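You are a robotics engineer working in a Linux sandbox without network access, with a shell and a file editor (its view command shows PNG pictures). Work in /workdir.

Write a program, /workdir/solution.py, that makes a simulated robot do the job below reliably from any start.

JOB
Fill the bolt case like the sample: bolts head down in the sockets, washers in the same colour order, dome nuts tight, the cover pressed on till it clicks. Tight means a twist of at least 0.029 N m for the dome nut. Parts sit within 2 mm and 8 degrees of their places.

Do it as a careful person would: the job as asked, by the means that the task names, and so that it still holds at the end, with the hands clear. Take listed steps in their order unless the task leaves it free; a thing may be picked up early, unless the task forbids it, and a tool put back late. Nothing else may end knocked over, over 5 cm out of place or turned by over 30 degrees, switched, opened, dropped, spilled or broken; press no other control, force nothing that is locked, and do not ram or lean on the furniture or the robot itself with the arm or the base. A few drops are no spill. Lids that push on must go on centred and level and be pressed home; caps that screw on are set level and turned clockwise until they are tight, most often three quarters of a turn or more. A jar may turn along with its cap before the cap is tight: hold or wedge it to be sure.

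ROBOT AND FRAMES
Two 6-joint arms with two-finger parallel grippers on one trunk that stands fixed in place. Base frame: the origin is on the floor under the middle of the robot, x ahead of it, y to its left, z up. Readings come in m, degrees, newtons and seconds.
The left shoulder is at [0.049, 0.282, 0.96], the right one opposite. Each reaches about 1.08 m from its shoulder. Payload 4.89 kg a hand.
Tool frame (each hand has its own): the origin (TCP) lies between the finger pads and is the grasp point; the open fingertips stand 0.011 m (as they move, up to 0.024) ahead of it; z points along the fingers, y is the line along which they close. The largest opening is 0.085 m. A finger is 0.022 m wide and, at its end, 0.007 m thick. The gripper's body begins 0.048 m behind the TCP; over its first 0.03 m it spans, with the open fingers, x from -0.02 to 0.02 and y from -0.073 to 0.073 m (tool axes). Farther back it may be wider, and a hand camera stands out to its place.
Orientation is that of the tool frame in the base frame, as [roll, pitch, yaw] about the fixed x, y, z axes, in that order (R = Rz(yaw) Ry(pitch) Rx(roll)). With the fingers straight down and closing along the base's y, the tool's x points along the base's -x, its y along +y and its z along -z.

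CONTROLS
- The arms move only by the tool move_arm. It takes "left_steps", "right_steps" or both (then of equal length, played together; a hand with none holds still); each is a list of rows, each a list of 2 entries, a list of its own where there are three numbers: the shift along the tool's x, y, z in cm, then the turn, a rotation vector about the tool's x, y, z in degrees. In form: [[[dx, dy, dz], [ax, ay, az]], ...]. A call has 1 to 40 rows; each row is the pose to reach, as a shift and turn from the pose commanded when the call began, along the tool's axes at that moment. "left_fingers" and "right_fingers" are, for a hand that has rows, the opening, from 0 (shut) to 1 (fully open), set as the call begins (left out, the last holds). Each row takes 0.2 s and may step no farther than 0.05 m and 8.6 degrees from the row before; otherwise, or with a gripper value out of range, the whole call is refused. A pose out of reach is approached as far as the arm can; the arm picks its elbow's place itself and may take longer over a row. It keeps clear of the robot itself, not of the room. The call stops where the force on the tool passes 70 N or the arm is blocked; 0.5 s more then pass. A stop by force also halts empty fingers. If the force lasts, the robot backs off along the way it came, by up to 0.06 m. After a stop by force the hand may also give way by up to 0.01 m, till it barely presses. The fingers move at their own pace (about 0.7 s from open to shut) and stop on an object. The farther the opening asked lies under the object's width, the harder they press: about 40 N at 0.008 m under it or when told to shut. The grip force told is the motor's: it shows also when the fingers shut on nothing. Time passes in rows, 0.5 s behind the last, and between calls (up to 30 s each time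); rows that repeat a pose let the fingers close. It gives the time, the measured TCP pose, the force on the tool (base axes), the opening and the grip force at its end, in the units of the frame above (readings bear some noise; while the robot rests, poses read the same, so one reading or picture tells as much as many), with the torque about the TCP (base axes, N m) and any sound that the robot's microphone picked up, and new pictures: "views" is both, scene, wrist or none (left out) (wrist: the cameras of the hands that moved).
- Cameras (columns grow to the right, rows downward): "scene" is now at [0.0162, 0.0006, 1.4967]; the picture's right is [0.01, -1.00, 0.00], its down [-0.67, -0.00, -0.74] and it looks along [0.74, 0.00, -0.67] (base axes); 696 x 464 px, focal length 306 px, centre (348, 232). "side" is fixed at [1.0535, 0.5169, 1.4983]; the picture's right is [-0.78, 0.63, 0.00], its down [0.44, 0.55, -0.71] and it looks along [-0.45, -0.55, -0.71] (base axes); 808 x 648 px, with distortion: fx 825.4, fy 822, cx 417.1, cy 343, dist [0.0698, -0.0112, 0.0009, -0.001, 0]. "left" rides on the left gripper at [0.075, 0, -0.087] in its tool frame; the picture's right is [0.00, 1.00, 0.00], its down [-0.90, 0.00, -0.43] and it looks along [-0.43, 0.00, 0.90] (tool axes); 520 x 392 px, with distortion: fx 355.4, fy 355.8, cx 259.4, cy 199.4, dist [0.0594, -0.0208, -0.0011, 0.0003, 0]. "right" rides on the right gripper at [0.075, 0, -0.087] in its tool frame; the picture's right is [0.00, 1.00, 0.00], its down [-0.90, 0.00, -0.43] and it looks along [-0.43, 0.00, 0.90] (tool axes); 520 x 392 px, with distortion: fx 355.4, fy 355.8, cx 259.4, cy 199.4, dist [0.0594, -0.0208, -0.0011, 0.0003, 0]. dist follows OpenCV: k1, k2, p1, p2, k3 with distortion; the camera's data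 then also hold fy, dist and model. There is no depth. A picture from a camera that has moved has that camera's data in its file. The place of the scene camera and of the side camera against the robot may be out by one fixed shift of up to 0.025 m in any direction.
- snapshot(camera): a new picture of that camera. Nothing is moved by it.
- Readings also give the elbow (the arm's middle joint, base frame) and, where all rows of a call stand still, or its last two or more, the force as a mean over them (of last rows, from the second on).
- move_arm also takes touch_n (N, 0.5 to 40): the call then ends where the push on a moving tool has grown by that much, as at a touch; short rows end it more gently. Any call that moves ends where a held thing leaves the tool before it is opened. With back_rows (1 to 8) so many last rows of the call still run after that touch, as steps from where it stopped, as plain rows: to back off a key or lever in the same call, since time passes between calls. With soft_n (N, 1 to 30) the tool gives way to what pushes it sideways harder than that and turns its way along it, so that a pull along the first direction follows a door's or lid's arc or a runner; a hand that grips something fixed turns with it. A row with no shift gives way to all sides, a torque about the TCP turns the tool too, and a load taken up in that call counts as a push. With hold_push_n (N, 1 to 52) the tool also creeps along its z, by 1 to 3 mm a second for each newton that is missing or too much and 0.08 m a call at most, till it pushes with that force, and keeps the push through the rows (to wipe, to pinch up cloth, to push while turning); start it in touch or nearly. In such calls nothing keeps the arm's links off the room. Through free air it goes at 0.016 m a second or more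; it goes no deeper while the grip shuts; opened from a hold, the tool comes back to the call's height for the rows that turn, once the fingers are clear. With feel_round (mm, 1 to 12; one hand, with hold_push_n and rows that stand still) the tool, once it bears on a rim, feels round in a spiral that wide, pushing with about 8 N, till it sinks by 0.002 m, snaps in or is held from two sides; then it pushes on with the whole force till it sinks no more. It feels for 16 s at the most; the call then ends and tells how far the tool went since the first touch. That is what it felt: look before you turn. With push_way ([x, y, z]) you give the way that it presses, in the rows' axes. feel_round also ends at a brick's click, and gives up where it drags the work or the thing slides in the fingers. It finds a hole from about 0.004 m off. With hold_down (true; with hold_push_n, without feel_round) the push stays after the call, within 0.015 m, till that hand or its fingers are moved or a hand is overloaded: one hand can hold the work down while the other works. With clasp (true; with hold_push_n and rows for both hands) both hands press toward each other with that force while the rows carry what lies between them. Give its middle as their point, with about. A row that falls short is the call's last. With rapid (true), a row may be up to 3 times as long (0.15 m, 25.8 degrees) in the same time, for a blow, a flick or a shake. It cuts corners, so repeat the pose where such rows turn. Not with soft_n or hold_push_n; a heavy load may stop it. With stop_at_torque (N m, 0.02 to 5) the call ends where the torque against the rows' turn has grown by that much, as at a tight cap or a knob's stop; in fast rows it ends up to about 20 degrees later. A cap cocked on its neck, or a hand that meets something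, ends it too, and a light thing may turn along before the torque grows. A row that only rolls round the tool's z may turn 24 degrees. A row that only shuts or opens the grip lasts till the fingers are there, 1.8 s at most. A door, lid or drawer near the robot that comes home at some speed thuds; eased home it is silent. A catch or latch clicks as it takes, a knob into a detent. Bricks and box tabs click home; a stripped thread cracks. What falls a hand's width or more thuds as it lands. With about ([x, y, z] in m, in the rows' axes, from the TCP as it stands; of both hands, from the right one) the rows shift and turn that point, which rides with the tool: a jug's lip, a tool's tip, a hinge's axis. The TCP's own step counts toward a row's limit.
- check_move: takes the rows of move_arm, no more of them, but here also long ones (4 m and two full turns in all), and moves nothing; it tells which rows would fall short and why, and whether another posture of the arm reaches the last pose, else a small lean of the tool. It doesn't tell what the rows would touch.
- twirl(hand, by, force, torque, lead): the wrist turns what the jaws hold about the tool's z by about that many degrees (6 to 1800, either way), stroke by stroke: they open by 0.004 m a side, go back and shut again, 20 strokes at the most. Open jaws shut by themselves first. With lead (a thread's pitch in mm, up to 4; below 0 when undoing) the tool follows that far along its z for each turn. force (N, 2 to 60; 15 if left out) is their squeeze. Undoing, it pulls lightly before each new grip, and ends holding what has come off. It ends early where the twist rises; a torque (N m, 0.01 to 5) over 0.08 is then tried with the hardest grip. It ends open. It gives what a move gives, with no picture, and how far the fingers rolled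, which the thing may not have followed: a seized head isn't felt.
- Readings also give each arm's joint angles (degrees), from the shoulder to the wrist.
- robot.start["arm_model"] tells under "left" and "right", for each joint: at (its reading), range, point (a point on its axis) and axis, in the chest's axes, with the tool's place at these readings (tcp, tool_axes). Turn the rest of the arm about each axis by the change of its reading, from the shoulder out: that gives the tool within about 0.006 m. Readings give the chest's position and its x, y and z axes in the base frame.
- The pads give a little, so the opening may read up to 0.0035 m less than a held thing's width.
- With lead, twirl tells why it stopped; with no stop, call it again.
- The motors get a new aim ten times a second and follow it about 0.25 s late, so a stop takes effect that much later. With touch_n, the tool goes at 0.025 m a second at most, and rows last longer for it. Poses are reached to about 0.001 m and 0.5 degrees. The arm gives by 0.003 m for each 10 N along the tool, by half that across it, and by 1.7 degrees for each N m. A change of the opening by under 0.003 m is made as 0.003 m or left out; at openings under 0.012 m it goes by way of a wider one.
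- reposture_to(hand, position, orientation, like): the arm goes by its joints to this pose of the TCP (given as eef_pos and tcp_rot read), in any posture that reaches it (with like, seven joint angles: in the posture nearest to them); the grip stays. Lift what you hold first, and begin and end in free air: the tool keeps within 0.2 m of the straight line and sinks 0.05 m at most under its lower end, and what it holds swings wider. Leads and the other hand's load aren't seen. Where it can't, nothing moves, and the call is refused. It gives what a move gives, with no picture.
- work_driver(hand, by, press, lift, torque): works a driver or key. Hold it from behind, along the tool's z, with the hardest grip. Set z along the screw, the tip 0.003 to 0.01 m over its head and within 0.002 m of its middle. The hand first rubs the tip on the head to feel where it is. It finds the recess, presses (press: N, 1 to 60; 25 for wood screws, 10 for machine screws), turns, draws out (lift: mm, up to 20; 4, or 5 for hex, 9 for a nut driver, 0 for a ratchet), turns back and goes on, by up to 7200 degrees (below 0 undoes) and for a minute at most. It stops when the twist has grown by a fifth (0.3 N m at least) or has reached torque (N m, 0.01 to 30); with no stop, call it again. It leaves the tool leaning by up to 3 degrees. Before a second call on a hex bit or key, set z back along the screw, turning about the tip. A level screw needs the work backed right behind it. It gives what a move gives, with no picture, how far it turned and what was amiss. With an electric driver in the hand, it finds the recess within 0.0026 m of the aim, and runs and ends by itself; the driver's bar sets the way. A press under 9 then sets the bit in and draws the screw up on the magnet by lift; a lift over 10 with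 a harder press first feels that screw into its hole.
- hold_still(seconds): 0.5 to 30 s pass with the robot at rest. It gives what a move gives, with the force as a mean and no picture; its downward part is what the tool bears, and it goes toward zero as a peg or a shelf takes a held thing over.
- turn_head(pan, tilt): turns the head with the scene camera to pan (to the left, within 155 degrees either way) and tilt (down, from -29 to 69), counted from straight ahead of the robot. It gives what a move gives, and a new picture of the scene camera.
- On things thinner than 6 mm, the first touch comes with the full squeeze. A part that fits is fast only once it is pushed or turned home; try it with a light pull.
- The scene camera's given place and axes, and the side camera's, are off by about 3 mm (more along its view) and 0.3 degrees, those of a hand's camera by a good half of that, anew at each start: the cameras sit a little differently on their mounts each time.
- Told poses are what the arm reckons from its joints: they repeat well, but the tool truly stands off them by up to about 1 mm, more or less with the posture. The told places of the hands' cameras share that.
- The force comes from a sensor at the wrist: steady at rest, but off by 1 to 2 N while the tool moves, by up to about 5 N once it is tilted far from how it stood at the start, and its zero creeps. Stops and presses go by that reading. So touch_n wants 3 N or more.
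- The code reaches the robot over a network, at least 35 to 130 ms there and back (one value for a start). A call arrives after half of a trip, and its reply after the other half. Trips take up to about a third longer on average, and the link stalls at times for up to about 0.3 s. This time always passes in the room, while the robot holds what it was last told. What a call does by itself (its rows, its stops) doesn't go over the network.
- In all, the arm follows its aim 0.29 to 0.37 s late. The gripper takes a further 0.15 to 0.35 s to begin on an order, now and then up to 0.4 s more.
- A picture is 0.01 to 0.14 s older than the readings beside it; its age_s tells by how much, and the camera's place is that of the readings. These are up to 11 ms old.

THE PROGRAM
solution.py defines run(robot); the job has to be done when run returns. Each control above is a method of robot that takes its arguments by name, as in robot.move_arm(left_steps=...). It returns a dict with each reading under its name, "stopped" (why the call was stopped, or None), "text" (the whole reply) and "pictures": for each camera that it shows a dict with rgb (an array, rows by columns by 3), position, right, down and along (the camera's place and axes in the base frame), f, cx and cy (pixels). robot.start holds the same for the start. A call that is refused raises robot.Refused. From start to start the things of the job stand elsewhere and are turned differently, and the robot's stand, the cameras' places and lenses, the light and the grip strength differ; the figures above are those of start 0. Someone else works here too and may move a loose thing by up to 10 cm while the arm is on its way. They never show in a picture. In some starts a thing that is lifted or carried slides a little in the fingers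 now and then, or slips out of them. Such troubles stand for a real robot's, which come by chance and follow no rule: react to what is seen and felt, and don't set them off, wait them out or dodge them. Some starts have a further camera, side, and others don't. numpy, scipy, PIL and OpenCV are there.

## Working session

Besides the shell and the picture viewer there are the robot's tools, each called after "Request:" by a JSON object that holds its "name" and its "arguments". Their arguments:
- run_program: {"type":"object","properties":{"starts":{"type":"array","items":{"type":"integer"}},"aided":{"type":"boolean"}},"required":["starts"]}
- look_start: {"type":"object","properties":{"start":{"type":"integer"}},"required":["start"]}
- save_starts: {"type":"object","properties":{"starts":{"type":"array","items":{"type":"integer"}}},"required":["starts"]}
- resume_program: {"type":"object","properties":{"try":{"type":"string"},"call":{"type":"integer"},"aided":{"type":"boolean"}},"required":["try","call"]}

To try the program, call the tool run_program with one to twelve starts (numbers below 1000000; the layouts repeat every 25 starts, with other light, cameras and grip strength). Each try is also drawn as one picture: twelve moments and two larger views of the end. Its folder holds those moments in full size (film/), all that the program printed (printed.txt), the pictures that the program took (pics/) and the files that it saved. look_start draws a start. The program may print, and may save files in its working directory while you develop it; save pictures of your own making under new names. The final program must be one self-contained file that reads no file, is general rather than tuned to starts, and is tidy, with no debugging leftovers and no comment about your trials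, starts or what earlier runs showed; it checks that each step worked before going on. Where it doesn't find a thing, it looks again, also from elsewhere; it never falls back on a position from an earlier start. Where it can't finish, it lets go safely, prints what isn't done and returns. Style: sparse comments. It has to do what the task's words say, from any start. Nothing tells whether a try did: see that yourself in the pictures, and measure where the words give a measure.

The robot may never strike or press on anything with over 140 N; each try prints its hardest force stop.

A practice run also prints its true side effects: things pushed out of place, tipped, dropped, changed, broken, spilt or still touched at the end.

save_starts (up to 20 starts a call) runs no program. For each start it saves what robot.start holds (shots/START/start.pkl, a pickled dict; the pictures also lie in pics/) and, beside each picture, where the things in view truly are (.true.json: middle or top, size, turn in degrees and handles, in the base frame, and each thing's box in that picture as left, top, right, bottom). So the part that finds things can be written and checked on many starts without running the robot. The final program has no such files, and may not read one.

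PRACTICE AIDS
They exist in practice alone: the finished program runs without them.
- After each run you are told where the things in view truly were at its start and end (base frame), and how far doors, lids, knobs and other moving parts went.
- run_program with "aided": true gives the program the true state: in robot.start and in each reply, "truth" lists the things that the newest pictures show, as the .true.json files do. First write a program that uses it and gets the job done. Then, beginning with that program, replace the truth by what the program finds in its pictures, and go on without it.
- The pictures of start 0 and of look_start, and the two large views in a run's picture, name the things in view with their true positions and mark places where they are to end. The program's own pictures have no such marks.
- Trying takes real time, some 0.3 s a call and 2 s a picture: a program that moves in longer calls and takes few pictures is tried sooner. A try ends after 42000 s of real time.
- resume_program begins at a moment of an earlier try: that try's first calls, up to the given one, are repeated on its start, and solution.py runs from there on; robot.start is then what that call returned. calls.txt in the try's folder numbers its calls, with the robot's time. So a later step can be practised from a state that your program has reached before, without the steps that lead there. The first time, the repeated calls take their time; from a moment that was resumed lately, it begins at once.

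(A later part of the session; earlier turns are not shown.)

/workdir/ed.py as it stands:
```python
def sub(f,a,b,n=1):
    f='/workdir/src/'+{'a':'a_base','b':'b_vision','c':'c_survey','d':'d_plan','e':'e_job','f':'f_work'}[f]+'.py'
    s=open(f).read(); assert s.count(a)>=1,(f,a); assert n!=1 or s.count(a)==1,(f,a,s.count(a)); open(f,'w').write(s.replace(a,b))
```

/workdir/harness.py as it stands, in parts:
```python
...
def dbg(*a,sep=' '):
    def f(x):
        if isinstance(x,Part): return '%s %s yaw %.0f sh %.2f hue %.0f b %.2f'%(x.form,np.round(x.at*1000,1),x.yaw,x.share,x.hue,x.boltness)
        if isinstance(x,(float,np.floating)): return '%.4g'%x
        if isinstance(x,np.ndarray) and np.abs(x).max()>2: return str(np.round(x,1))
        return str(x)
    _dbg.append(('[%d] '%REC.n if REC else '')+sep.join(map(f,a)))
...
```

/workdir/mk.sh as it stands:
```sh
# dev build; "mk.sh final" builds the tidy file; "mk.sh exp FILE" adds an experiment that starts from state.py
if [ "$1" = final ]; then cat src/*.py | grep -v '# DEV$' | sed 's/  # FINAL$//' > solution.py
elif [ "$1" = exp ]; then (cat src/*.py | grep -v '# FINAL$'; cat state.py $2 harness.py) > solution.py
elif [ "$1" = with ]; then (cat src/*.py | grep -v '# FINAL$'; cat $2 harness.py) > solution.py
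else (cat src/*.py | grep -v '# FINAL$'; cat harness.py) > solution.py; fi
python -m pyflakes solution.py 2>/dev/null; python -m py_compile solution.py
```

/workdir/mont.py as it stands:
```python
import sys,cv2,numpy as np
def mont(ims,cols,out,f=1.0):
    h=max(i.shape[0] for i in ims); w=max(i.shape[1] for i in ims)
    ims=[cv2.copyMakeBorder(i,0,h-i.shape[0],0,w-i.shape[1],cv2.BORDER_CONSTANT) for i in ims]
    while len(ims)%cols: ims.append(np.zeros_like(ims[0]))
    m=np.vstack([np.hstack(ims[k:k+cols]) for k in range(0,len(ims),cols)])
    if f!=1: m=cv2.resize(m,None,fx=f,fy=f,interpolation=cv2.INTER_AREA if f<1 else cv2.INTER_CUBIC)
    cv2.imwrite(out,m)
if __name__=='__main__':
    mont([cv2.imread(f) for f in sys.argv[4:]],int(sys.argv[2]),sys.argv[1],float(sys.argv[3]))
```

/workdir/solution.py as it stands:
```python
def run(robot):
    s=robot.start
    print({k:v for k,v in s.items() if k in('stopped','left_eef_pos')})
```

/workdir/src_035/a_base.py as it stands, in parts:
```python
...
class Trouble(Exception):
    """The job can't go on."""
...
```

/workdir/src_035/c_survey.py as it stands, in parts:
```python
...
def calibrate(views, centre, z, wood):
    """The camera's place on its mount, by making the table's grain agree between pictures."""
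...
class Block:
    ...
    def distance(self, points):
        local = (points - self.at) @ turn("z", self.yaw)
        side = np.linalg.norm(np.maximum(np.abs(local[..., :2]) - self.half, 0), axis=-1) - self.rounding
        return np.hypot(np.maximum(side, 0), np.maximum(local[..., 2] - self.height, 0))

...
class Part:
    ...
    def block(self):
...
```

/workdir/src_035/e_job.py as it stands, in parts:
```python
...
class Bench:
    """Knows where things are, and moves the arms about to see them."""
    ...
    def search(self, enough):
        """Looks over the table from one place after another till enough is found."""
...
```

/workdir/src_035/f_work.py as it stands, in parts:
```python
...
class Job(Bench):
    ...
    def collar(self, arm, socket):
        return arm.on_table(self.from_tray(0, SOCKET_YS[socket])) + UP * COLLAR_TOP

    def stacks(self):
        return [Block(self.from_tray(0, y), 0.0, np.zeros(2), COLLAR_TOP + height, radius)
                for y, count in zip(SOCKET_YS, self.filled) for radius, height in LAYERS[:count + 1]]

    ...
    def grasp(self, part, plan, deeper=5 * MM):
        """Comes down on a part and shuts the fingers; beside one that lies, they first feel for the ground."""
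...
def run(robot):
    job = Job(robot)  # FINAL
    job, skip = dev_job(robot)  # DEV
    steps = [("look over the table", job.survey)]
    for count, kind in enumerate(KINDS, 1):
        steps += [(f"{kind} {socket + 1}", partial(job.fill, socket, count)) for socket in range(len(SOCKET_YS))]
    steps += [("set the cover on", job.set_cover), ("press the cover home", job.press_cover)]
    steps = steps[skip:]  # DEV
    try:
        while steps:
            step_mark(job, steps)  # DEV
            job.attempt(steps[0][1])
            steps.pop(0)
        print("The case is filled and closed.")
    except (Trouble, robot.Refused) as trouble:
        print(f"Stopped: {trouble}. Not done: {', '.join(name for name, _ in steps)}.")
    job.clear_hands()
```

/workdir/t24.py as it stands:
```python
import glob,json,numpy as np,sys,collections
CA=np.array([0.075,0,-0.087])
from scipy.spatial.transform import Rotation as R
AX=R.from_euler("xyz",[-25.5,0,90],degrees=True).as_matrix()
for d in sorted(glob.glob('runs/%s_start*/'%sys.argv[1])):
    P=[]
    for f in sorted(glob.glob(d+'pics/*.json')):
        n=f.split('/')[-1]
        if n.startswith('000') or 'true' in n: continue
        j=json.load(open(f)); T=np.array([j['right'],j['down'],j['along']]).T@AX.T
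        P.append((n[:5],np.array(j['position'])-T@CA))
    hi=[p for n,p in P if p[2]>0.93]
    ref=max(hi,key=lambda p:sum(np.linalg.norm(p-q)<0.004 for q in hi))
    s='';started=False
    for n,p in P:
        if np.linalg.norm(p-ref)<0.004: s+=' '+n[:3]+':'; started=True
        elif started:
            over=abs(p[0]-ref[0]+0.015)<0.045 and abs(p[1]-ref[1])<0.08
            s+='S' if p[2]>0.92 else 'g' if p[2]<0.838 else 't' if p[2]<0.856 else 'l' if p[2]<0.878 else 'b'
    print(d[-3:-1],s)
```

```bash
cd /workdir && python - <<'E'
from ed import sub
sub('e','''            arm.table = height
            mount, mismatch = calibrate(views, spot, arm.table, arm.wood)
            dbg(arm.side, "table", arm.table, "mount", mount * 1000, mismatch)  # DEV
            if mismatch < 0.25:
                arm.mount = mount
                return
        raise Trouble(f"the {arm.side} hand's camera could not be calibrated")
''','''            mount, mismatch = calibrate(views, spot, height, arm.wood)
            dbg(arm.side, "table", height, "mount", mount * 1000, mismatch)  # DEV
            if mismatch < 0.25:
                arm.table, arm.mount = height, mount
                return
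        raise Trouble(f"the {arm.side} hand's camera could not be calibrated")

    def agree_on_table(self):
        """A hand that felt the table higher than the other did has touched something on it, and feels again."""
        for _ in range(3):
            low, high = sorted(self.arms, key=lambda arm: arm.table)
            if high.table - low.table < 2.5 * MM:
                return
            high.table, high.mount = low.table, np.zeros(6)
            self.calibrate(high)
        raise Trouble("the hands don't agree on the table's height")
''')
sub('e','''            self.calibrate(arm)
        self.search(''','''            self.calibrate(arm)
        self.agree_on_table()
        self.search(''')
sub('f','''                    self.grasp(part, plan, deeper=max(1, 2 * self.mishaps - 3) * MM)
''','''                    self.grasp(part, plan, self.depth_for(part))
''')
sub('f','''    def attempt(self, step):''','''    def depth_for(self, stray):
        """How far the fingers feel below a stray part: more with each mishap, but never down round a collar."""
        at_collar = min(block.distance(stray.at * [1, 1, 0]) for block in self.stacks()) < 5 * MM
        return MM if at_collar else max(1, 2 * self.mishaps - 3) * MM

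    def attempt(self, step):''')
E
sh mk.sh && sed -i 's/^            job.attempt(steps\[0\]\[1\])/            if steps[0][0]=="washer 1": break\n            job.attempt(steps[0][1])/; s/print("The case is filled and closed.")/print("cut after the bolts")/' solution.py
```

```text
(no output)
```

Request:
{"name": "run_program", "arguments": {"starts": [51,20], "aided": true}}

```text
start 51: the program ran to its end; ended at 282 s after 105 calls; force stops 0; side effects: none; picture: runs/041_start51/film.png
truly, at the start (base frame, m): short plate bolt middle [0.837, 0.061, 0.808], turned -94.0 degrees; blue trim washer middle [0.915, 0.105, 0.803], turned -131.0 degrees; short plate bolt middle [0.683, 0.089, 0.808], turned 82.0 degrees; red trim washer middle [0.756, 0.052, 0.803], turned -7.0 degrees; short plate bolt middle [0.71, 0.164, 0.808], turned -148.0 degrees; purple trim washer middle [0.897, 0.039, 0.803], turned -68.0 degrees; short plate bolt middle [0.878, 0.077, 0.808], turned 40.0 degrees; green trim washer middle [0.744, 0.117, 0.803], turned -45.0 degrees; dome nut middle [0.762, -0.336, 0.806], turned -81.0 degrees; dome nut middle [0.87, -0.277, 0.806], turned 122.0 degrees; dome nut middle [0.832, -0.253, 0.806], turned 130.0 degrees; dome nut middle [0.766, -0.246, 0.806], turned -117.0 degrees; clear case cover middle [0.691, -0.128, 0.817], turned 79.0 degrees; bolt case tray middle [0.8, -0.105, 0.81], turned -90.0 degrees
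truly, at the end (base frame, m): short plate bolt middle [0.8, -0.048, 0.821], turned -91.0 degrees; blue trim washer middle [0.915, 0.105, 0.803], turned -131.0 degrees; short plate bolt middle [0.8, -0.124, 0.821], turned 90.0 degrees; red trim washer middle [0.756, 0.052, 0.803], turned -7.0 degrees; short plate bolt middle [0.8, -0.162, 0.821], turned -150.0 degrees; purple trim washer middle [0.897, 0.039, 0.803], turned -68.0 degrees; short plate bolt middle [0.8, -0.086, 0.821], turned 30.0 degrees; green trim washer middle [0.744, 0.117, 0.803], turned -45.0 degrees; dome nut middle [0.762, -0.336, 0.806], turned -81.0 degrees; dome nut middle [0.87, -0.277, 0.806], turned 122.0 degrees; dome nut middle [0.832, -0.253, 0.806], turned 130.0 degrees; dome nut middle [0.766, -0.246, 0.806], turned -117.0 degrees; clear case cover middle [0.691, -0.128, 0.817], turned 79.0 degrees
truly, parts that move: parcel scale tare button slides from 0 (shut) to 2 (open) mm: -0 at the start, -0 to -0 on the way, -0 at the end
cut after the bolts

start 20: the program ran to its end; ended at 482 s after 139 calls; force stops 0; side effects: none; picture: runs/041_start20/film.png
truly, at the start (base frame, m): short plate bolt middle [0.797, 0.202, 0.808], turned -97.0 degrees; blue trim washer middle [0.966, 0.177, 0.803], turned -173.0 degrees; short plate bolt middle [0.918, 0.18, 0.808], turned -32.0 degrees; red trim washer middle [0.873, 0.281, 0.803], turned -175.0 degrees; short plate bolt middle [0.811, 0.25, 0.808], turned -80.0 degrees; purple trim washer middle [0.865, 0.321, 0.803], turned -13.0 degrees; short plate bolt middle [0.958, 0.247, 0.808], turned -74.0 degrees; green trim washer middle [0.816, 0.34, 0.803], turned -122.0 degrees; dome nut middle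 [0.781, -0.06, 0.806], turned 84.0 degrees; dome nut middle [0.853, -0.116, 0.806], turned -103.0 degrees; dome nut middle [0.888, -0.094, 0.806], turned -74.0 degrees; dome nut middle [0.913, -0.137, 0.806], turned 105.0 degrees; clear case cover middle [0.813, 0.072, 0.817], turned -97.0 degrees
truly, at the end (base frame, m): short plate bolt middle [0.9, 0.026, 0.821], turned -91.0 degrees; blue trim washer middle [0.966, 0.177, 0.803], turned -173.0 degrees; short plate bolt middle [0.9, 0.064, 0.821], turned -30.0 degrees; red trim washer middle [0.873, 0.281, 0.803], turned -175.0 degrees; short plate bolt middle [0.9, -0.012, 0.821], turned -90.0 degrees; purple trim washer middle [0.865, 0.321, 0.803], turned -13.0 degrees; short plate bolt middle [0.9, 0.102, 0.821], turned 151.0 degrees; green trim washer middle [0.816, 0.34, 0.803], turned -122.0 degrees; dome nut middle [0.781, -0.06, 0.806], turned 84.0 degrees; dome nut middle [0.853, -0.116, 0.806], turned -103.0 degrees; dome nut middle [0.888, -0.094, 0.806], turned -74.0 degrees; dome nut middle [0.913, -0.137, 0.806], turned 105.0 degrees; clear case cover middle [0.813, 0.072, 0.817], turned -97.0 degrees
truly, parts that move: parcel scale tare button slides from 0 (shut) to 2 (open) mm: -0 at the start, -0 to -0 on the way, -0 at the end
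cut after the bolts
```

```bash
cd /workdir && for s in 51 20; do grep -E 'table |MISHAP|STOPPED|bolt tip' runs/041_start$s/debug.txt | cut -c1-120; done; sh mk.sh final; rm -rf src_041; cp -r src src_041; cp solution.py final_041.py; awk 'length>120' solution.py | wc -l
```

```text
[0] == look over the table 0
[15] right table 0.7993 mount [ 0.2876  0.2978 -0.3423 -1.9607  0.5753  0.4798] 0.1922
[28] left table 0.8001 mount [-1.5  0.9  1.3 -3.5 -1.4 -0.8] 0.0699
[51]   bolt tip 11.99 bolt(800,-162,821 y-150 t0)
[65]   bolt tip 11.88 bolt(800,-124,821 y90 t0)
[88]   bolt tip 11.49 bolt(800,-86,821 y30 t0)
[104]   bolt tip 11.52 bolt(800,-48,821 y-91 t0)
[0] == look over the table 0
[15] right table 0.7996 mount [ 0.3722 -0.5825  0.1514 -0.8538  0.1191  0.6708] 0.1332
[28] left table 0.7991 mount [-1.1403 -0.9063  0.063  -0.5332 -0.6194  0.407 ] 0.07152
[48]   bolt tip 11.88 bolt(900,-12,821 y-90 t0)
[54] STOPPED stopped in row 12 (left hand): the held thing left the tool; the commanded pose is now the measured one
[54] MISHAP the left arm stopped in row 12 (left hand): the held thing left the tool; the commanded pose is now the meas
[84]   bolt tip 11.87 bolt(900,26,821 y-91 t0)
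[98]   bolt tip 11.59 bolt(900,64,821 y-30 t0)
[138]   bolt tip 11.98 bolt(900,102,821 y151 t0)
0
```

```bash
cd /workdir && grep -hE '(left|right) table ' runs/0[234]*/debug.txt | awk '{print $NF}' | sort -n | awk '{a[NR]=$1} END{print NR, a[1], a[int(NR/2)]; for(i=NR-11;i<=NR;i++) printf "%s ",a[i]; print ""}'; cat > inj2.py <<'E'

_feel=Bench.feel_top; _once=[1]
def _wrong(self,arm,*a):
    h=_feel(self,arm,*a)
    if arm.side=='left' and _once and h: _once.pop(); return h+6*MM
    return h
Bench.feel_top=_wrong
E
sh mk.sh with inj2.py && sed -i 's/^            job.attempt(steps\[0\]\[1\])/            if steps[0][0]=="washer 1": break\n            job.attempt(steps[0][1])/; s/print("The case is filled and closed.")/print("cut after the bolts")/' solution.py
```

```text
147 0.02381 0.08756
0.1639 0.165 0.169 0.1756 0.1773 0.1922 0.1941 0.2186 0.2218 0.2228 0.2259 0.4263 
```

Request:
{"name": "run_program", "arguments": {"starts": [51], "aided": true}}

```text
start 51: the program ran to its end; ended at 362 s after 121 calls; force stops 0; side effects: none; picture: runs/042_start51/film.png
truly, at the start (base frame, m): short plate bolt middle [0.837, 0.061, 0.808], turned -94.0 degrees; blue trim washer middle [0.915, 0.105, 0.803], turned -131.0 degrees; short plate bolt middle [0.683, 0.089, 0.808], turned 82.0 degrees; red trim washer middle [0.756, 0.052, 0.803], turned -7.0 degrees; short plate bolt middle [0.71, 0.164, 0.808], turned -148.0 degrees; purple trim washer middle [0.897, 0.039, 0.803], turned -68.0 degrees; short plate bolt middle [0.878, 0.077, 0.808], turned 40.0 degrees; green trim washer middle [0.744, 0.117, 0.803], turned -45.0 degrees; dome nut middle [0.762, -0.336, 0.806], turned -81.0 degrees; dome nut middle [0.87, -0.277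, 0.806], turned 122.0 degrees; dome nut middle [0.832, -0.253, 0.806], turned 130.0 degrees; dome nut middle [0.766, -0.246, 0.806], turned -117.0 degrees; clear case cover middle [0.691, -0.128, 0.817], turned 79.0 degrees; bolt case tray middle [0.8, -0.105, 0.81], turned -90.0 degrees
truly, at the end (base frame, m): short plate bolt middle [0.8, -0.048, 0.821], turned -91.0 degrees; blue trim washer middle [0.915, 0.105, 0.803], turned -131.0 degrees; short plate bolt middle [0.8, -0.124, 0.821], turned 90.0 degrees; red trim washer middle [0.756, 0.052, 0.803], turned -7.0 degrees; short plate bolt middle [0.8, -0.162, 0.821], turned -150.0 degrees; purple trim washer middle [0.897, 0.039, 0.803], turned -68.0 degrees; short plate bolt middle [0.8, -0.086, 0.821], turned 30.0 degrees; green trim washer middle [0.744, 0.117, 0.803], turned -45.0 degrees; dome nut middle [0.762, -0.336, 0.806], turned -81.0 degrees; dome nut middle [0.87, -0.277, 0.806], turned 122.0 degrees; dome nut middle [0.832, -0.253, 0.806], turned 130.0 degrees; dome nut middle [0.766, -0.246, 0.806], turned -117.0 degrees; clear case cover middle [0.709, -0.042, 0.817], turned 77.0 degrees
truly, parts that move: parcel scale tare button slides from 0 (shut) to 2 (open) mm: -0 at the start, -0 to -0 on the way, -0 at the end
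cut after the bolts
```

```bash
cd /workdir && grep -E 'table |MISHAP|STOPPED|bolt tip' runs/042_start51/debug.txt | cut -c1-120; sh mk.sh final
```

```text
[0] == look over the table 0
[15] right table 0.7994 mount [ 0.1  0.5  0.  -2.2 -0.1  0.2] 0.1911
[37] left table 0.8058 mount [-2.   0.3 -3.7 -2.3  0.8 -0.1] 0.1332
[54] left table 0.7998 mount [-1.7927  0.7231  0.482  -0.8691 -1.0531 -1.0415] 0.07016
[71]   bolt tip 11.78 bolt(800,-162,821 y-150 t0)
[89]   bolt tip 11.69 bolt(800,-124,821 y90 t0)
[104]   bolt tip 11.82 bolt(800,-86,821 y30 t0)
[120]   bolt tip 11.88 bolt(800,-48,821 y-91 t0)
```

```bash
cd /workdir && python - <<'E'
from ed import sub
sub('e','for x, y in ((-0.08, 0.15), (-0.1, 0.22), (-0.03, 0.2)):','for x, y, limit in ((-0.08, 0.15, 0.25), (-0.1, 0.22, 0.32), (-0.03, 0.2, 0.4), (-0.1, 0.1, 0.4)):')
sub('e','if mismatch < 0.25:','if mismatch < limit:')
E
sh mk.sh final; rm -rf src_043; cp -r src src_043; cp solution.py final_043.py; awk 'length>120' solution.py | wc -l; grep -cE 'dbg|DEV|FINAL|truth|pickle|open\(' solution.py
```

```text
0
0
```

Request:
{"name": "run_program", "arguments": {"starts": [59,60,61,62,63,64,65,66,67,68,70,76]}}

```text
start 59: the program ran to its end; ended at 1484 s after 526 calls; force stops 0; side effects: none; picture: runs/043_start59/film.png
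truly, at the start (base frame, m): short plate bolt middle [0.801, 0.279, 0.808], turned -32.0 degrees; blue trim washer middle [0.738, 0.274, 0.803], turned -91.0 degrees; short plate bolt middle [0.833, 0.351, 0.808], turned 41.0 degrees; red trim washer middle [0.883, 0.162, 0.803], turned -177.0 degrees; short plate bolt middle [0.855, 0.21, 0.808], turned -26.0 degrees; purple trim washer middle [0.904, 0.247, 0.803], turned 0.0 degrees; short plate bolt middle [0.876, -0.077, 0.808], turned 111.0 degrees; green trim washer middle [0.817, 0.197, 0.803], turned 178.0 degrees; dome nut middle [0.695, -0.05, 0.806], turned -147.0 degrees; dome nut middle [0.791, -0.089, 0.806], turned 172.0 degrees; dome nut middle [0.7, -0.084, 0.806], turned 119.0 degrees; dome nut middle [0.681, -0.143, 0.806], turned -118.0 degrees; clear case cover middle [0.703, 0.076, 0.817], turned 69.0 degrees; bolt case tray middle [0.8, 0.045, 0.81], turned -90.0 degrees
truly, at the end (base frame, m): short plate bolt middle [0.8, -0.012, 0.821], turned -152.0 degrees; blue trim washer middle [0.8, 0.102, 0.82], turned 74.0 degrees; short plate bolt middle [0.8, 0.026, 0.821], turned -93.0 degrees; red trim washer middle [0.801, 0.064, 0.82], turned 77.0 degrees; short plate bolt middle [0.8, 0.102, 0.821], turned 87.0 degrees; purple trim washer middle [0.8, 0.026, 0.82], turned -140.0 degrees; short plate bolt middle [0.8, 0.064, 0.821], turned -33.0 degrees; green trim washer middle [0.801, -0.011, 0.82], turned 61.0 degrees; dome nut middle [0.8, 0.026, 0.829], turned 58.0 degrees; dome nut middle [0.8, 0.102, 0.829], turned 45.0 degrees; dome nut middle [0.8, 0.064, 0.829], turned -79.0 degrees; dome nut middle [0.8, -0.012, 0.829], turned 104.0 degrees; clear case cover middle [0.8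, 0.045, 0.824], turned 90.0 degrees
truly, parts that move: parcel scale tare button slides from 0 (shut) to 2 (open) mm: -0 at the start, -0 to -0 on the way, -0 at the end; navy box lid turns from 0 (shut) to 150 (open) degrees: -0 at the start, -0 to -0 on the way, -0 at the end
The case is filled and closed.

start 60: the program ran to its end; ended at 1074 s after 430 calls; force stops 0; side effects: none; picture: runs/043_start60/film.png
truly, at the start (base frame, m): short plate bolt middle [0.817, 0.185, 0.808], turned 120.0 degrees; blue trim washer middle [0.749, 0.212, 0.803], turned 38.0 degrees; short plate bolt middle [0.796, 0.27, 0.808], turned 62.0 degrees; red trim washer middle [0.743, 0.254, 0.803], turned 18.0 degrees; short plate bolt middle [0.82, 0.238, 0.808], turned 21.0 degrees; purple trim washer middle [0.746, 0.307, 0.803], turned -140.0 degrees; short plate bolt middle [0.864, -0.079, 0.808], turned 35.0 degrees; green trim washer middle [0.864, 0.243, 0.803], turned -15.0 degrees; dome nut middle [0.758, -0.123, 0.806], turned -11.0 degrees; dome nut middle [0.909, -0.109, 0.806], turned -113.0 degrees; dome nut middle [0.874, 0.168, 0.806], turned -13.0 degrees; dome nut middle [0.673, -0.143, 0.806], turned -59.0 degrees; clear case cover middle [0.703, 0.043, 0.817], turned -84.0 degrees; bolt case tray middle [0.8, 0.045, 0.81], turned -90.0 degrees; finished sample middle [0.895, 0.045, 0.834], turned -90.0 degrees
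truly, at the end (base frame, m): short plate bolt middle [0.8, 0.063, 0.821], turned -33.0 degrees; blue trim washer middle [0.8, 0.102, 0.82], turned -140.0 degrees; short plate bolt middle [0.8, -0.013, 0.821], turned -93.0 degrees; red trim washer middle [0.8, 0.064, 0.82], turned -125.0 degrees; short plate bolt middle [0.8, 0.025, 0.821], turned -93.0 degrees; purple trim washer middle [0.8, 0.025, 0.82], turned 76.0 degrees; short plate bolt middle [0.8, 0.101, 0.821], turned -152.0 degrees; green trim washer middle [0.8, -0.013, 0.82], turned -154.0 degrees; dome nut middle [0.8, 0.025, 0.829], turned -136.0 degrees; dome nut middle [0.8, 0.063, 0.829], turned 103.0 degrees; dome nut middle [0.8, 0.101, 0.829], turned 162.0 degrees; dome nut middle [0.8, -0.013, 0.829], turned 162.0 degrees; clear case cover middle [0.8, 0.044, 0.824], turned -90.0 degrees
truly, parts that move: parcel scale tare button slides from 0 (shut) to 2 (open) mm: -0 at the start, -0 to -0 on the way, -0 at the end
The case is filled and closed.

start 61: the program ran to its end; ended at 1167 s after 495 calls; force stops 0; side effects: none; picture: runs/043_start61/film.png
truly, at the start (base frame, m): short plate bolt middle [0.887, 0.308, 0.808], turned -84.0 degrees; blue trim washer middle [0.9, 0.197, 0.803], turned -72.0 degrees; short plate bolt middle [0.939, 0.197, 0.808], turned -108.0 degrees; red trim washer middle [0.777, 0.232, 0.803], turned -128.0 degrees; short plate bolt middle [0.873, 0.276, 0.808], turned -9.0 degrees; purple trim washer middle [0.803, 0.16, 0.803], turned 71.0 degrees; short plate bolt middle [0.817, 0.202, 0.808], turned 31.0 degrees; green trim washer middle [0.836, 0.247, 0.803], turned 61.0 degrees; dome nut middle [0.783, -0.172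, 0.806], turned 14.0 degrees; dome nut middle [0.967, -0.112, 0.806], turned -152.0 degrees; dome nut middle [0.861, 0.211, 0.806], turned 173.0 degrees; dome nut middle [0.9, -0.13, 0.806], turned 24.0 degrees; clear case cover middle [0.811, 0.045, 0.817], turned -90.0 degrees; bolt case tray middle [0.9, 0.045, 0.81], turned -90.0 degrees
truly, at the end (base frame, m): short plate bolt middle [0.9, 0.064, 0.821], turned 26.0 degrees; blue trim washer middle [0.9, 0.102, 0.82], turned 168.0 degrees; short plate bolt middle [0.9, 0.026, 0.821], turned 148.0 degrees; red trim washer middle [0.9, 0.064, 0.82], turned -23.0 degrees; short plate bolt middle [0.9, 0.102, 0.821], turned -154.0 degrees; purple trim washer middle [0.9, 0.025, 0.82], turned 21.0 degrees; short plate bolt middle [0.9, -0.012, 0.821], turned -31.0 degrees; green trim washer middle [0.9, -0.012, 0.82], turned -2.0 degrees; dome nut middle [0.9, -0.012, 0.829], turned -24.0 degrees; dome nut middle [0.9, 0.102, 0.829], turned 74.0 degrees; dome nut middle [0.9, 0.026, 0.829], turned 31.0 degrees; dome nut middle [0.9, 0.064, 0.829], turned 148.0 degrees; clear case cover middle [0.9, 0.045, 0.824], turned -90.0 degrees
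truly, parts that move: parcel scale tare button slides from 0 (shut) to 2 (open) mm: -0 at the start, -0 to -0 on the way, -0 at the end
The case is filled and closed.

start 62: the program ran to its end; ended at 1110 s after 436 calls; force stops 0; side effects: none; picture: runs/043_start62/film.png
truly, at the start (base frame, m): short plate bolt middle [0.753, 0.045, 0.808], turned -176.0 degrees; blue trim washer middle [0.813, -0.137, 0.803], turned -128.0 degrees; short plate bolt middle [0.901, 0.16, 0.808], turned 78.0 degrees; red trim washer middle [0.951, 0.287, 0.803], turned 132.0 degrees; short plate bolt middle [0.769, -0.047, 0.808], turned -162.0 degrees; purple trim washer middle [0.877, 0.292, 0.803], turned 97.0 degrees; short plate bolt middle [0.88, 0.206, 0.808], turned 26.0 degrees; green trim washer middle [0.731, 0.205, 0.803], turned 71.0 degrees; dome nut middle [0.782, -0.008, 0.806], turned 41.0 degrees; dome nut middle [0.731, 0.014, 0.806], turned 73.0 degrees; dome nut middle [0.767, -0.102, 0.806], turned 63.0 degrees; dome nut middle [0.855, -0.149, 0.806], turned -115.0 degrees; clear case cover middle [0.805, 0.32, 0.817], turned -101.0 degrees; bolt case tray middle [0.85, 0.045, 0.81], turned -90.0 degrees
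truly, at the end (base frame, m): short plate bolt middle [0.85, 0.063, 0.821], turned 87.0 degrees; blue trim washer middle [0.85, 0.102, 0.82], turned 126.0 degrees; short plate bolt middle [0.85, 0.101, 0.821], turned -33.0 degrees; red trim washer middle [0.851, 0.064, 0.82], turned 2.0 degrees; short plate bolt middle [0.85, -0.013, 0.821], turned 27.0 degrees; purple trim washer middle [0.85, 0.026, 0.82], turned -38.0 degrees; short plate bolt middle [0.85, 0.025, 0.821], turned -93.0 degrees; green trim washer middle [0.851, -0.012, 0.82], turned -109.0 degrees; dome nut middle [0.85, 0.063, 0.829], turned -69.0 degrees; dome nut middle [0.85, -0.013, 0.829], turned -125.0 degrees; dome nut middle [0.85, 0.026, 0.829], turned -67.0 degrees; dome nut middle [0.85, 0.101, 0.829], turned 114.0 degrees; clear case cover middle [0.85, 0.044, 0.824], turned -90.0 degrees
truly, parts that move: parcel scale tare button slides from 0 (shut) to 2 (open) mm: -0 at the start, -0 to -0 on the way, -0 at the end; navy box lid turns from 0 (shut) to 150 (open) degrees: -0 at the start, -0 to -0 on the way, -0 at the end
The case is filled and closed.

start 63: the program ran to its end; ended at 1079 s after 432 calls; force stops 0; side effects: none; picture: runs/043_start63/film.png
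truly, at the start (base frame, m): short plate bolt middle [0.805, 0.246, 0.808], turned 135.0 degrees; blue trim washer middle [0.783, 0.134, 0.803], turned -154.0 degrees; short plate bolt middle [0.853, -0.249, 0.808], turned 125.0 degrees; red trim washer middle [0.82, 0.182, 0.803], turned -92.0 degrees; short plate bolt middle [0.721, -0.06, 0.808], turned -137.0 degrees; purple trim washer middle [0.908, 0.197, 0.803], turned 71.0 degrees; short plate bolt middle [0.879, 0.156, 0.808], turned -44.0 degrees; green trim washer middle [0.968, 0.097, 0.803], turned -19.0 degrees; dome nut middle [0.732, -0.021, 0.806], turned 0.0 degrees; dome nut middle [0.783, -0.092, 0.806], turned -114.0 degrees; dome nut middle [0.774, -0.305, 0.806], turned 103.0 degrees; dome nut middle [0.764, -0.227, 0.806], turned 69.0 degrees; clear case cover middle [0.848, 0.053, 0.817], turned 20.0 degrees; bolt case tray middle [0.85, -0.105, 0.81], turned -90.0 degrees
truly, at the end (base frame, m): short plate bolt middle [0.85, -0.048, 0.821], turned -33.0 degrees; blue trim washer middle [0.851, -0.048, 0.82], turned 11.0 degrees; short plate bolt middle [0.85, -0.124, 0.821], turned 27.0 degrees; red trim washer middle [0.851, -0.085, 0.82], turned 76.0 degrees; short plate bolt middle [0.85, -0.162, 0.821], turned 87.0 degrees; purple trim washer middle [0.85, -0.124, 0.82], turned -68.0 degrees; short plate bolt middle [0.85, -0.086, 0.821], turned 147.0 degrees; green trim washer middle [0.851, -0.162, 0.82], turned -166.0 degrees; dome nut middle [0.85, -0.124, 0.829], turned -134.0 degrees; dome nut middle [0.85, -0.086, 0.829], turned 28.0 degrees; dome nut middle [0.85, -0.162, 0.829], turned -39.0 degrees; dome nut middle [0.85, -0.048, 0.829], turned -104.0 degrees;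 clear case cover middle [0.85, -0.105, 0.824], turned 90.0 degrees
truly, parts that move: parcel scale tare button slides from 0 (shut) to 2 (open) mm: -0 at the start, -0 to -0 on the way, -0 at the end; navy box lid turns from 0 (shut) to 150 (open) degrees: -0 at the start, -0 to -0 on the way, -0 at the end
The case is filled and closed.

start 64: the program ran to its end; ended at 1208 s after 473 calls; force stops 0; side effects: none; picture: runs/043_start64/film.png
truly, at the start (base frame, m): short plate bolt middle [0.727, 0.263, 0.808], turned 143.0 degrees; blue trim washer middle [0.673, 0.19, 0.803], turned 129.0 degrees; short plate bolt middle [0.824, 0.122, 0.808], turned 135.0 degrees; red trim washer middle [0.813, 0.2, 0.803], turned -162.0 degrees; short plate bolt middle [0.623, -0.005, 0.808], turned -56.0 degrees; purple trim washer middle [0.682, 0.282, 0.803], turned -19.0 degrees; short plate bolt middle [0.805, -0.174, 0.808], turned -170.0 degrees; green trim washer middle [0.76, 0.208, 0.803], turned -177.0 degrees; dome nut middle [0.678, -0.236, 0.806], turned -137.0 degrees; dome nut middle [0.605, -0.145, 0.806], turned -78.0 degrees; dome nut middle [0.617, -0.078, 0.806], turned -171.0 degrees; dome nut middle [0.742, -0.172, 0.806], turned -113.0 degrees; clear case cover middle [0.67, -0.12, 0.817], turned 94.0 degrees; bolt case tray middle [0.75, -0.005, 0.81], turned -90.0 degrees; finished sample middle [0.845, -0.005, 0.834], turned -90.0 degrees
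truly, at the end (base frame, m): short plate bolt middle [0.75, -0.025, 0.821], turned -34.0 degrees; blue trim washer middle [0.75, 0.051, 0.82], turned -43.0 degrees; short plate bolt middle [0.75, 0.051, 0.821], turned -33.0 degrees; red trim washer middle [0.751, 0.013, 0.82], turned 17.0 degrees; short plate bolt middle [0.75, 0.013, 0.821], turned 87.0 degrees; purple trim washer middle [0.751, -0.025, 0.82], turned 145.0 degrees; short plate bolt middle [0.75, -0.063, 0.821], turned 27.0 degrees; green trim washer middle [0.75, -0.063, 0.82], turned -14.0 degrees; dome nut middle [0.75, 0.013, 0.829], turned 12.0 degrees; dome nut middle [0.75, -0.063, 0.829], turned 90.0 degrees; dome nut middle [0.75, 0.051, 0.829], turned -16.0 degrees; dome nut middle [0.75, -0.025, 0.829], turned 44.0 degrees; clear case cover middle [0.75, -0.006, 0.824], turned 90.0 degrees
truly, parts that move: parcel scale tare button slides from 0 (shut) to 2 (open) mm: -0 at the start, -0 to -0 on the way, -0 at the end
The case is filled and closed.

start 65: the program ran to its end; ended at 1193 s after 476 calls; force stops 0; side effects: none; picture: runs/043_start65/film.png
truly, at the start (base frame, m): short plate bolt middle [0.699, 0.096, 0.808], turned -157.0 degrees; blue trim washer middle [0.726, 0.053, 0.803], turned -157.0 degrees; short plate bolt middle [0.842, 0.068, 0.808], turned -116.0 degrees; red trim washer middle [0.681, -0.256, 0.803], turned -74.0 degrees; short plate bolt middle [0.809, 0.044, 0.808], turned -157.0 degrees; purple trim washer middle [0.744, 0.197, 0.803], turned -129.0 degrees; short plate bolt middle [0.679, 0.058, 0.808], turned -47.0 degrees; green trim washer middle [0.632, 0.11, 0.803], turned -56.0 degrees; dome nut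 middle [0.627, -0.267, 0.806], turned -91.0 degrees; dome nut middle [0.782, -0.351, 0.806], turned -80.0 degrees; dome nut middle [0.646, 0.03, 0.806], turned -106.0 degrees; dome nut middle [0.615, -0.109, 0.806], turned -33.0 degrees; clear case cover middle [0.668, -0.077, 0.817], turned -87.0 degrees; bolt case tray middle [0.75, -0.105, 0.81], turned -90.0 degrees; cardboard offcut middle [0.925, 0.15, 0.801], turned -80.0 degrees
truly, at the end (base frame, m): short plate bolt middle [0.75, -0.163, 0.821], turned -93.0 degrees; blue trim washer middle [0.751, -0.049, 0.82], turned 65.0 degrees; short plate bolt middle [0.75, -0.087, 0.821], turned -33.0 degrees; red trim washer middle [0.75, -0.086, 0.82], turned 62.0 degrees; short plate bolt middle [0.75, -0.125, 0.821], turned 26.0 degrees; purple trim washer middle [0.751, -0.124, 0.82], turned 32.0 degrees; short plate bolt middle [0.75, -0.049, 0.821], turned -152.0 degrees; green trim washer middle [0.751, -0.163, 0.82], turned -16.0 degrees; dome nut middle [0.75, -0.125, 0.829], turned 76.0 degrees; dome nut middle [0.75, -0.163, 0.829], turned -48.0 degrees; dome nut middle [0.75, -0.049, 0.829], turned 168.0 degrees; dome nut middle [0.75, -0.087, 0.829], turned 76.0 degrees; clear case cover middle [0.75, -0.106, 0.824], turned -90.0 degrees
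truly, parts that move: parcel scale tare button slides from 0 (shut) to 2 (open) mm: -0 at the start, -0 to -0 on the way, -0 at the end; navy box lid turns from 0 (shut) to 150 (open) degrees: -0 at the start, -0 to -0 on the way, -0 at the end
The case is filled and closed.

start 66: the program ran to its end; ended at 1268 s after 464 calls; force stops 0; side effects: none; picture: runs/043_start66/film.png
truly, at the start (base frame, m): short plate bolt middle [0.911, 0.191, 0.808], turned -94.0 degrees; blue trim washer middle [0.828, 0.235, 0.803], turned 81.0 degrees; short plate bolt middle [0.896, 0.316, 0.808], turned -26.0 degrees; red trim washer middle [0.771, 0.398, 0.803], turned 50.0 degrees; short plate bolt middle [0.847, -0.006, 0.808], turned 161.0 degrees; purple trim washer middle [0.68, 0.271, 0.803], turned 20.0 degrees; short plate bolt middle [0.906, -0.081, 0.808], turned 97.0 degrees; green trim washer middle [0.84, 0.179, 0.803], turned -135.0 degrees; dome nut middle [0.792, 0.245, 0.806], turned 65.0 degrees; dome nut middle [0.848, -0.111, 0.806], turned 4.0 degrees; dome nut middle [0.719, -0.111, 0.806], turned -50.0 degrees; dome nut middle [0.869, -0.19, 0.806], turned 21.0 degrees; clear case cover middle [0.694, 0.063, 0.817], turned -83.0 degrees
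truly, at the end (base frame, m): short plate bolt middle [0.8, 0.026, 0.821], turned 147.0 degrees; blue trim washer middle [0.8, 0.102, 0.82], turned -55.0 degrees; short plate bolt middle [0.8, -0.012, 0.821], turned 148.0 degrees; red trim washer middle [0.801, 0.064, 0.82], turned -148.0 degrees; short plate bolt middle [0.8, 0.102, 0.821], turned 28.0 degrees; purple trim washer middle [0.8, 0.026, 0.82], turned -110.0 degrees; short plate bolt middle [0.8, 0.064, 0.821], turned -153.0 degrees; green trim washer middle [0.8, -0.012, 0.82], turned 86.0 degrees; dome nut middle [0.8, 0.064, 0.829], turned -138.0 degrees; dome nut middle [0.8, 0.102, 0.829], turned -117.0 degrees; dome nut middle [0.8, -0.012, 0.829], turned 104.0 degrees; dome nut middle [0.8, 0.026, 0.829], turned -92.0 degrees; clear case cover middle [0.8, 0.045, 0.824], turned -90.0 degrees
truly, parts that move: parcel scale tare button slides from 0 (shut) to 2 (open) mm: -0 at the start, -0 to -0 on the way, -0 at the end; navy box lid turns from 0 (shut) to 150 (open) degrees: -0 at the start, -0 to -0 on the way, -0 at the end
The case is filled and closed.

start 67: the program ran to its end; ended at 1110 s after 458 calls; force stops 0; side effects: none; picture: runs/043_start67/film.png
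truly, at the start (base frame, m): short plate bolt middle [0.896, 0.433, 0.808], turned -64.0 degrees; blue trim washer middle [0.934, 0.37, 0.803], turned -179.0 degrees; short plate bolt middle [1.003, 0.212, 0.808], turned -118.0 degrees; red trim washer middle [0.818, 0.25, 0.803], turned -108.0 degrees; short plate bolt middle [0.967, 0.285, 0.808], turned -158.0 degrees; purple trim washer middle [0.887, 0.307, 0.803], turned 67.0 degrees; short plate bolt middle [0.776, 0.255, 0.808], turned 141.0 degrees; green trim washer middle [0.897, 0.247, 0.803], turned 70.0 degrees; dome nut middle [0.927, -0.042, 0.806], turned 51.0 degrees; dome nut middle [0.847, -0.039, 0.806], turned 10.0 degrees; dome nut middle [0.83, -0.079, 0.806], turned 124.0 degrees; dome nut middle [0.979, -0.031, 0.806], turned 53.0 degrees; clear case cover middle [0.818, 0.08, 0.817], turned -92.0 degrees
truly, at the end (base frame, m): short plate bolt middle [0.9, 0.038, 0.821], turned 146.0 degrees; blue trim washer middle [0.9, 0.152, 0.82], turned -5.0 degrees; short plate bolt middle [0.9, 0.152, 0.821], turned 86.0 degrees; red trim washer middle [0.9, 0.114, 0.82], turned 57.0 degrees; short plate bolt middle [0.9, 0.076, 0.821], turned 27.0 degrees; purple trim washer middle [0.9, 0.076, 0.82], turned -128.0 degrees; short plate bolt middle [0.9, 0.114, 0.821], turned -33.0 degrees; green trim washer middle [0.9, 0.038, 0.82], turned -62.0 degrees; dome nut middle [0.9, 0.114, 0.829], turned -102.0 degrees; dome nut middle [0.9, 0.076, 0.829], turned -161.0 degrees; dome nut middle [0.9, 0.038, 0.829], turned 32.0 degrees; dome nut middle [0.9, 0.152, 0.829], turned -179.0 degrees; clear case cover middle [0.9, 0.095, 0.824], turned -90.0 degrees
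truly, parts that move: parcel scale tare button slides from 0 (shut) to 2 (open) mm: -0 at the start, -0 to -0 on the way, -0 at the end; navy box lid turns from 0 (shut) to 150 (open) degrees: -0 at the start, -0 to -0 on the way, -0 at the end
The case is filled and closed.

start 68: the program ran to its end; ended at 1129 s after 436 calls; force stops 0; side effects: none; picture: runs/043_start68/film.png
truly, at the start (base frame, m): short plate bolt middle [0.926, 0.059, 0.808], turned 179.0 degrees; blue trim washer middle [0.907, 0.096, 0.803], turned 92.0 degrees; short plate bolt middle [0.775, -0.187, 0.808], turned -85.0 degrees; red trim washer middle [0.868, 0.204, 0.803], turned 137.0 degrees; short plate bolt middle [0.953, -0.245, 0.808], turned -141.0 degrees; purple trim washer middle [0.938, 0.157, 0.803], turned -84.0 degrees; short plate bolt middle [0.871, 0.167, 0.808], turned 40.0 degrees; green trim washer middle [0.894, 0.057, 0.803], turned -167.0 degrees; dome nut middle [0.808, -0.197, 0.806], turned 123.0 degrees; dome nut middle [0.836, -0.159, 0.806], turned -22.0 degrees; dome nut middle [0.824, -0.231, 0.806], turned -106.0 degrees; dome nut middle [0.885, -0.244, 0.806], turned 98.0 degrees; clear case cover middle [0.82, -0.029, 0.817], turned 87.0 degrees
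truly, at the end (base frame, m): short plate bolt middle [0.9, -0.048, 0.821], turned 27.0 degrees; blue trim washer middle [0.901, -0.048, 0.82], turned -28.0 degrees; short plate bolt middle [0.9, -0.162, 0.821], turned 146.0 degrees; red trim washer middle [0.9, -0.085, 0.82], turned 9.0 degrees; short plate bolt middle [0.9, -0.124, 0.821], turned 87.0 degrees; purple trim washer middle [0.9, -0.124, 0.82], turned 167.0 degrees; short plate bolt middle [0.9, -0.086, 0.821], turned -93.0 degrees; green trim washer middle [0.9, -0.162, 0.82], turned 37.0 degrees; dome nut middle [0.9, -0.086, 0.829], turned -10.0 degrees; dome nut middle [0.9, -0.162, 0.829], turned -165.0 degrees; dome nut middle [0.9, -0.048, 0.829], turned -160.0 degrees; dome nut middle [0.9, -0.124, 0.829], turned -44.0 degrees; clear case cover middle [0.9, -0.105, 0.824], turned 90.0 degrees
truly, parts that move: parcel scale tare button slides from 0 (shut) to 2 (open) mm: -0 at the start, -0 to -0 on the way, -0 at the end; navy box lid turns from 0 (shut) to 150 (open) degrees: -0 at the start, -0 to -0 on the way, -0 at the end
The case is filled and closed.

start 70: the program ran to its end; ended at 1100 s after 456 calls; force stops 0; side effects: none; picture: runs/043_start70/film.png
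truly, at the start (base frame, m): short plate bolt middle [0.797, 0.201, 0.808], turned -97.0 degrees; blue trim washer middle [0.966, 0.177, 0.803], turned -173.0 degrees; short plate bolt middle [0.919, 0.18, 0.808], turned -32.0 degrees; red trim washer middle [0.873, 0.281, 0.803], turned -175.0 degrees; short plate bolt middle [0.811, 0.25, 0.808], turned -80.0 degrees; purple trim washer middle [0.865, 0.321, 0.803], turned -13.0 degrees; short plate bolt middle [0.958, 0.246, 0.808], turned -74.0 degrees; green trim washer middle [0.816, 0.34, 0.803], turned -122.0 degrees; dome nut middle [0.781, -0.06, 0.806], turned 84.0 degrees; dome nut middle [0.853, -0.116, 0.806], turned -103.0 degrees; dome nut middle [0.888, -0.094, 0.806], turned -74.0 degrees; dome nut middle [0.913, -0.137, 0.806], turned 105.0 degrees; clear case cover middle [0.813, 0.072, 0.817], turned -97.0 degrees
truly, at the end (base frame, m): short plate bolt middle [0.901, 0.064, 0.821], turned 88.0 degrees; blue trim washer middle [0.9, 0.102, 0.82], turned 25.0 degrees; short plate bolt middle [0.9, 0.102, 0.821], turned 147.0 degrees; red trim washer middle [0.9, 0.064, 0.82], turned -1.0 degrees; short plate bolt middle [0.9, -0.012, 0.821], turned -32.0 degrees; purple trim washer middle [0.9, 0.026, 0.82], turned -156.0 degrees; short plate bolt middle [0.901, 0.026, 0.821], turned 88.0 degrees; green trim washer middle [0.9, -0.011, 0.82], turned -64.0 degrees; dome nut middle [0.901, 0.026, 0.829], turned -89.0 degrees; dome nut middle [0.9, 0.102, 0.829], turned 81.0 degrees; dome nut middle [0.901, 0.064, 0.829], turned 134.0 degrees; dome nut middle [0.9, -0.012, 0.829], turned -162.0 degrees; clear case cover middle [0.9, 0.045, 0.824], turned -90.0 degrees
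truly, parts that move: parcel scale tare button slides from 0 (shut) to 2 (open) mm: -0 at the start, -0 to -0 on the way, -0 at the end
The case is filled and closed.

start 76: the program ran to its end; ended at 1072 s after 435 calls; force stops 0; side effects: none; picture: runs/043_start76/film.png
truly, at the start (base frame, m): short plate bolt middle [0.837, 0.061, 0.808], turned -94.0 degrees; blue trim washer middle [0.915, 0.105, 0.803], turned -131.0 degrees; short plate bolt middle [0.683, 0.088, 0.808], turned 82.0 degrees; red trim washer middle [0.756, 0.052, 0.803], turned -7.0 degrees; short plate bolt middle [0.71, 0.164, 0.808], turned -148.0 degrees; purple trim washer middle [0.897, 0.038, 0.803], turned -68.0 degrees; short plate bolt middle [0.878, 0.077, 0.808], turned 40.0 degrees; green trim washer middle [0.744, 0.117, 0.803], turned -45.0 degrees; dome nut middle [0.762, -0.336, 0.806], turned -81.0 degrees; dome nut middle [0.87, -0.277, 0.806], turned 122.0 degrees; dome nut middle [0.832, -0.253, 0.806], turned 130.0 degrees; dome nut middle [0.766, -0.246, 0.806], turned -117.0 degrees; clear case cover middle [0.691, -0.128, 0.817], turned 79.0 degrees; bolt case tray middle [0.8, -0.105, 0.81], turned -90.0 degrees; finished sample middle [0.895, -0.105, 0.834], turned -90.0 degrees
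truly, at the end (base frame, m): short plate bolt middle [0.8, -0.048, 0.821], turned 147.0 degrees; blue trim washer middle [0.799, -0.048, 0.82], turned 114.0 degrees; short plate bolt middle [0.8, -0.124, 0.821], turned -92.0 degrees; red trim washer middle [0.8, -0.086, 0.82], turned -145.0 degrees; short plate bolt middle [0.8, -0.162, 0.821], turned 88.0 degrees; purple trim washer middle [0.8, -0.125, 0.82], turned 141.0 degrees; short plate bolt middle [0.8, -0.086, 0.821], turned -93.0 degrees; green trim washer middle [0.799, -0.162, 0.82], turned -180.0 degrees; dome nut middle [0.8, -0.162, 0.829], turned 135.0 degrees; dome nut middle [0.8, -0.086, 0.829], turned -31.0 degrees; dome nut middle [0.8, -0.124, 0.829], turned -48.0 degrees; dome nut middle [0.8, -0.048, 0.829], turned 91.0 degrees; clear case cover middle [0.8, -0.105, 0.824], turned 90.0 degrees
truly, parts that move: parcel scale tare button slides from 0 (shut) to 2 (open) mm: -0 at the start, -0 to -0 on the way, -0 at the end
The case is filled and closed.
```

```bash
cd /workdir && cmp solution.py final_043.py && cmp solution.py runs/043_start76/solution.py && echo unchanged; python t24.py 043 | sed -E 's/ [0-9]+:(lgb|lgbb|lgb[tl]{4,8}|S[gt]b)( |$)/ \2/g; s/ [0-9]+:(lgb|lgbb|lgb[tl]{4,8}|S[gt]b)( |$)/ \2/g; s/ +/ /g'
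```

```text
unchanged
59 077:lgSSS 104:lSlgb 127:tSlgb 160:S 162:gS 172:S 175:gS 188:Slglglgb 
60 
61 364:llgbtttltlt 446:Slglgbtttt 
62 046:lgbS 054:lgbS 
63 
64 096:lSlgb 427:llgbttttt 
65 
66 109:lgbS 117:Slglglgb 
67 158:lgblgbb 405:SlSlglgbttttt 
68 142:Slglgbb 
70 181:lSlgbttttttt 
76 
```

```bash
cd /workdir && python - <<'E'
import cv2,glob,numpy as np
from mont import mont
ims=[]
for s,a,b in [(59,78,188),(62,51,60),(66,114,116),(67,162,166)]:
    for f in sorted(glob.glob('runs/043_start%d/pics/*.png'%s)):
        n=int(f.split('/')[-1][:3])
        if a<=n<=b:
            im=cv2.resize(cv2.imread(f)[40:340,100:420],(192,180),interpolation=cv2.INTER_AREA); cv2.putText(im,'%d:%d'%(s,n),(3,14),0,0.45,(0,255,255),1); ims.append(im)
print(len(ims)); mont(ims,9,'v/a.png',1)
E
```

```text
43
```

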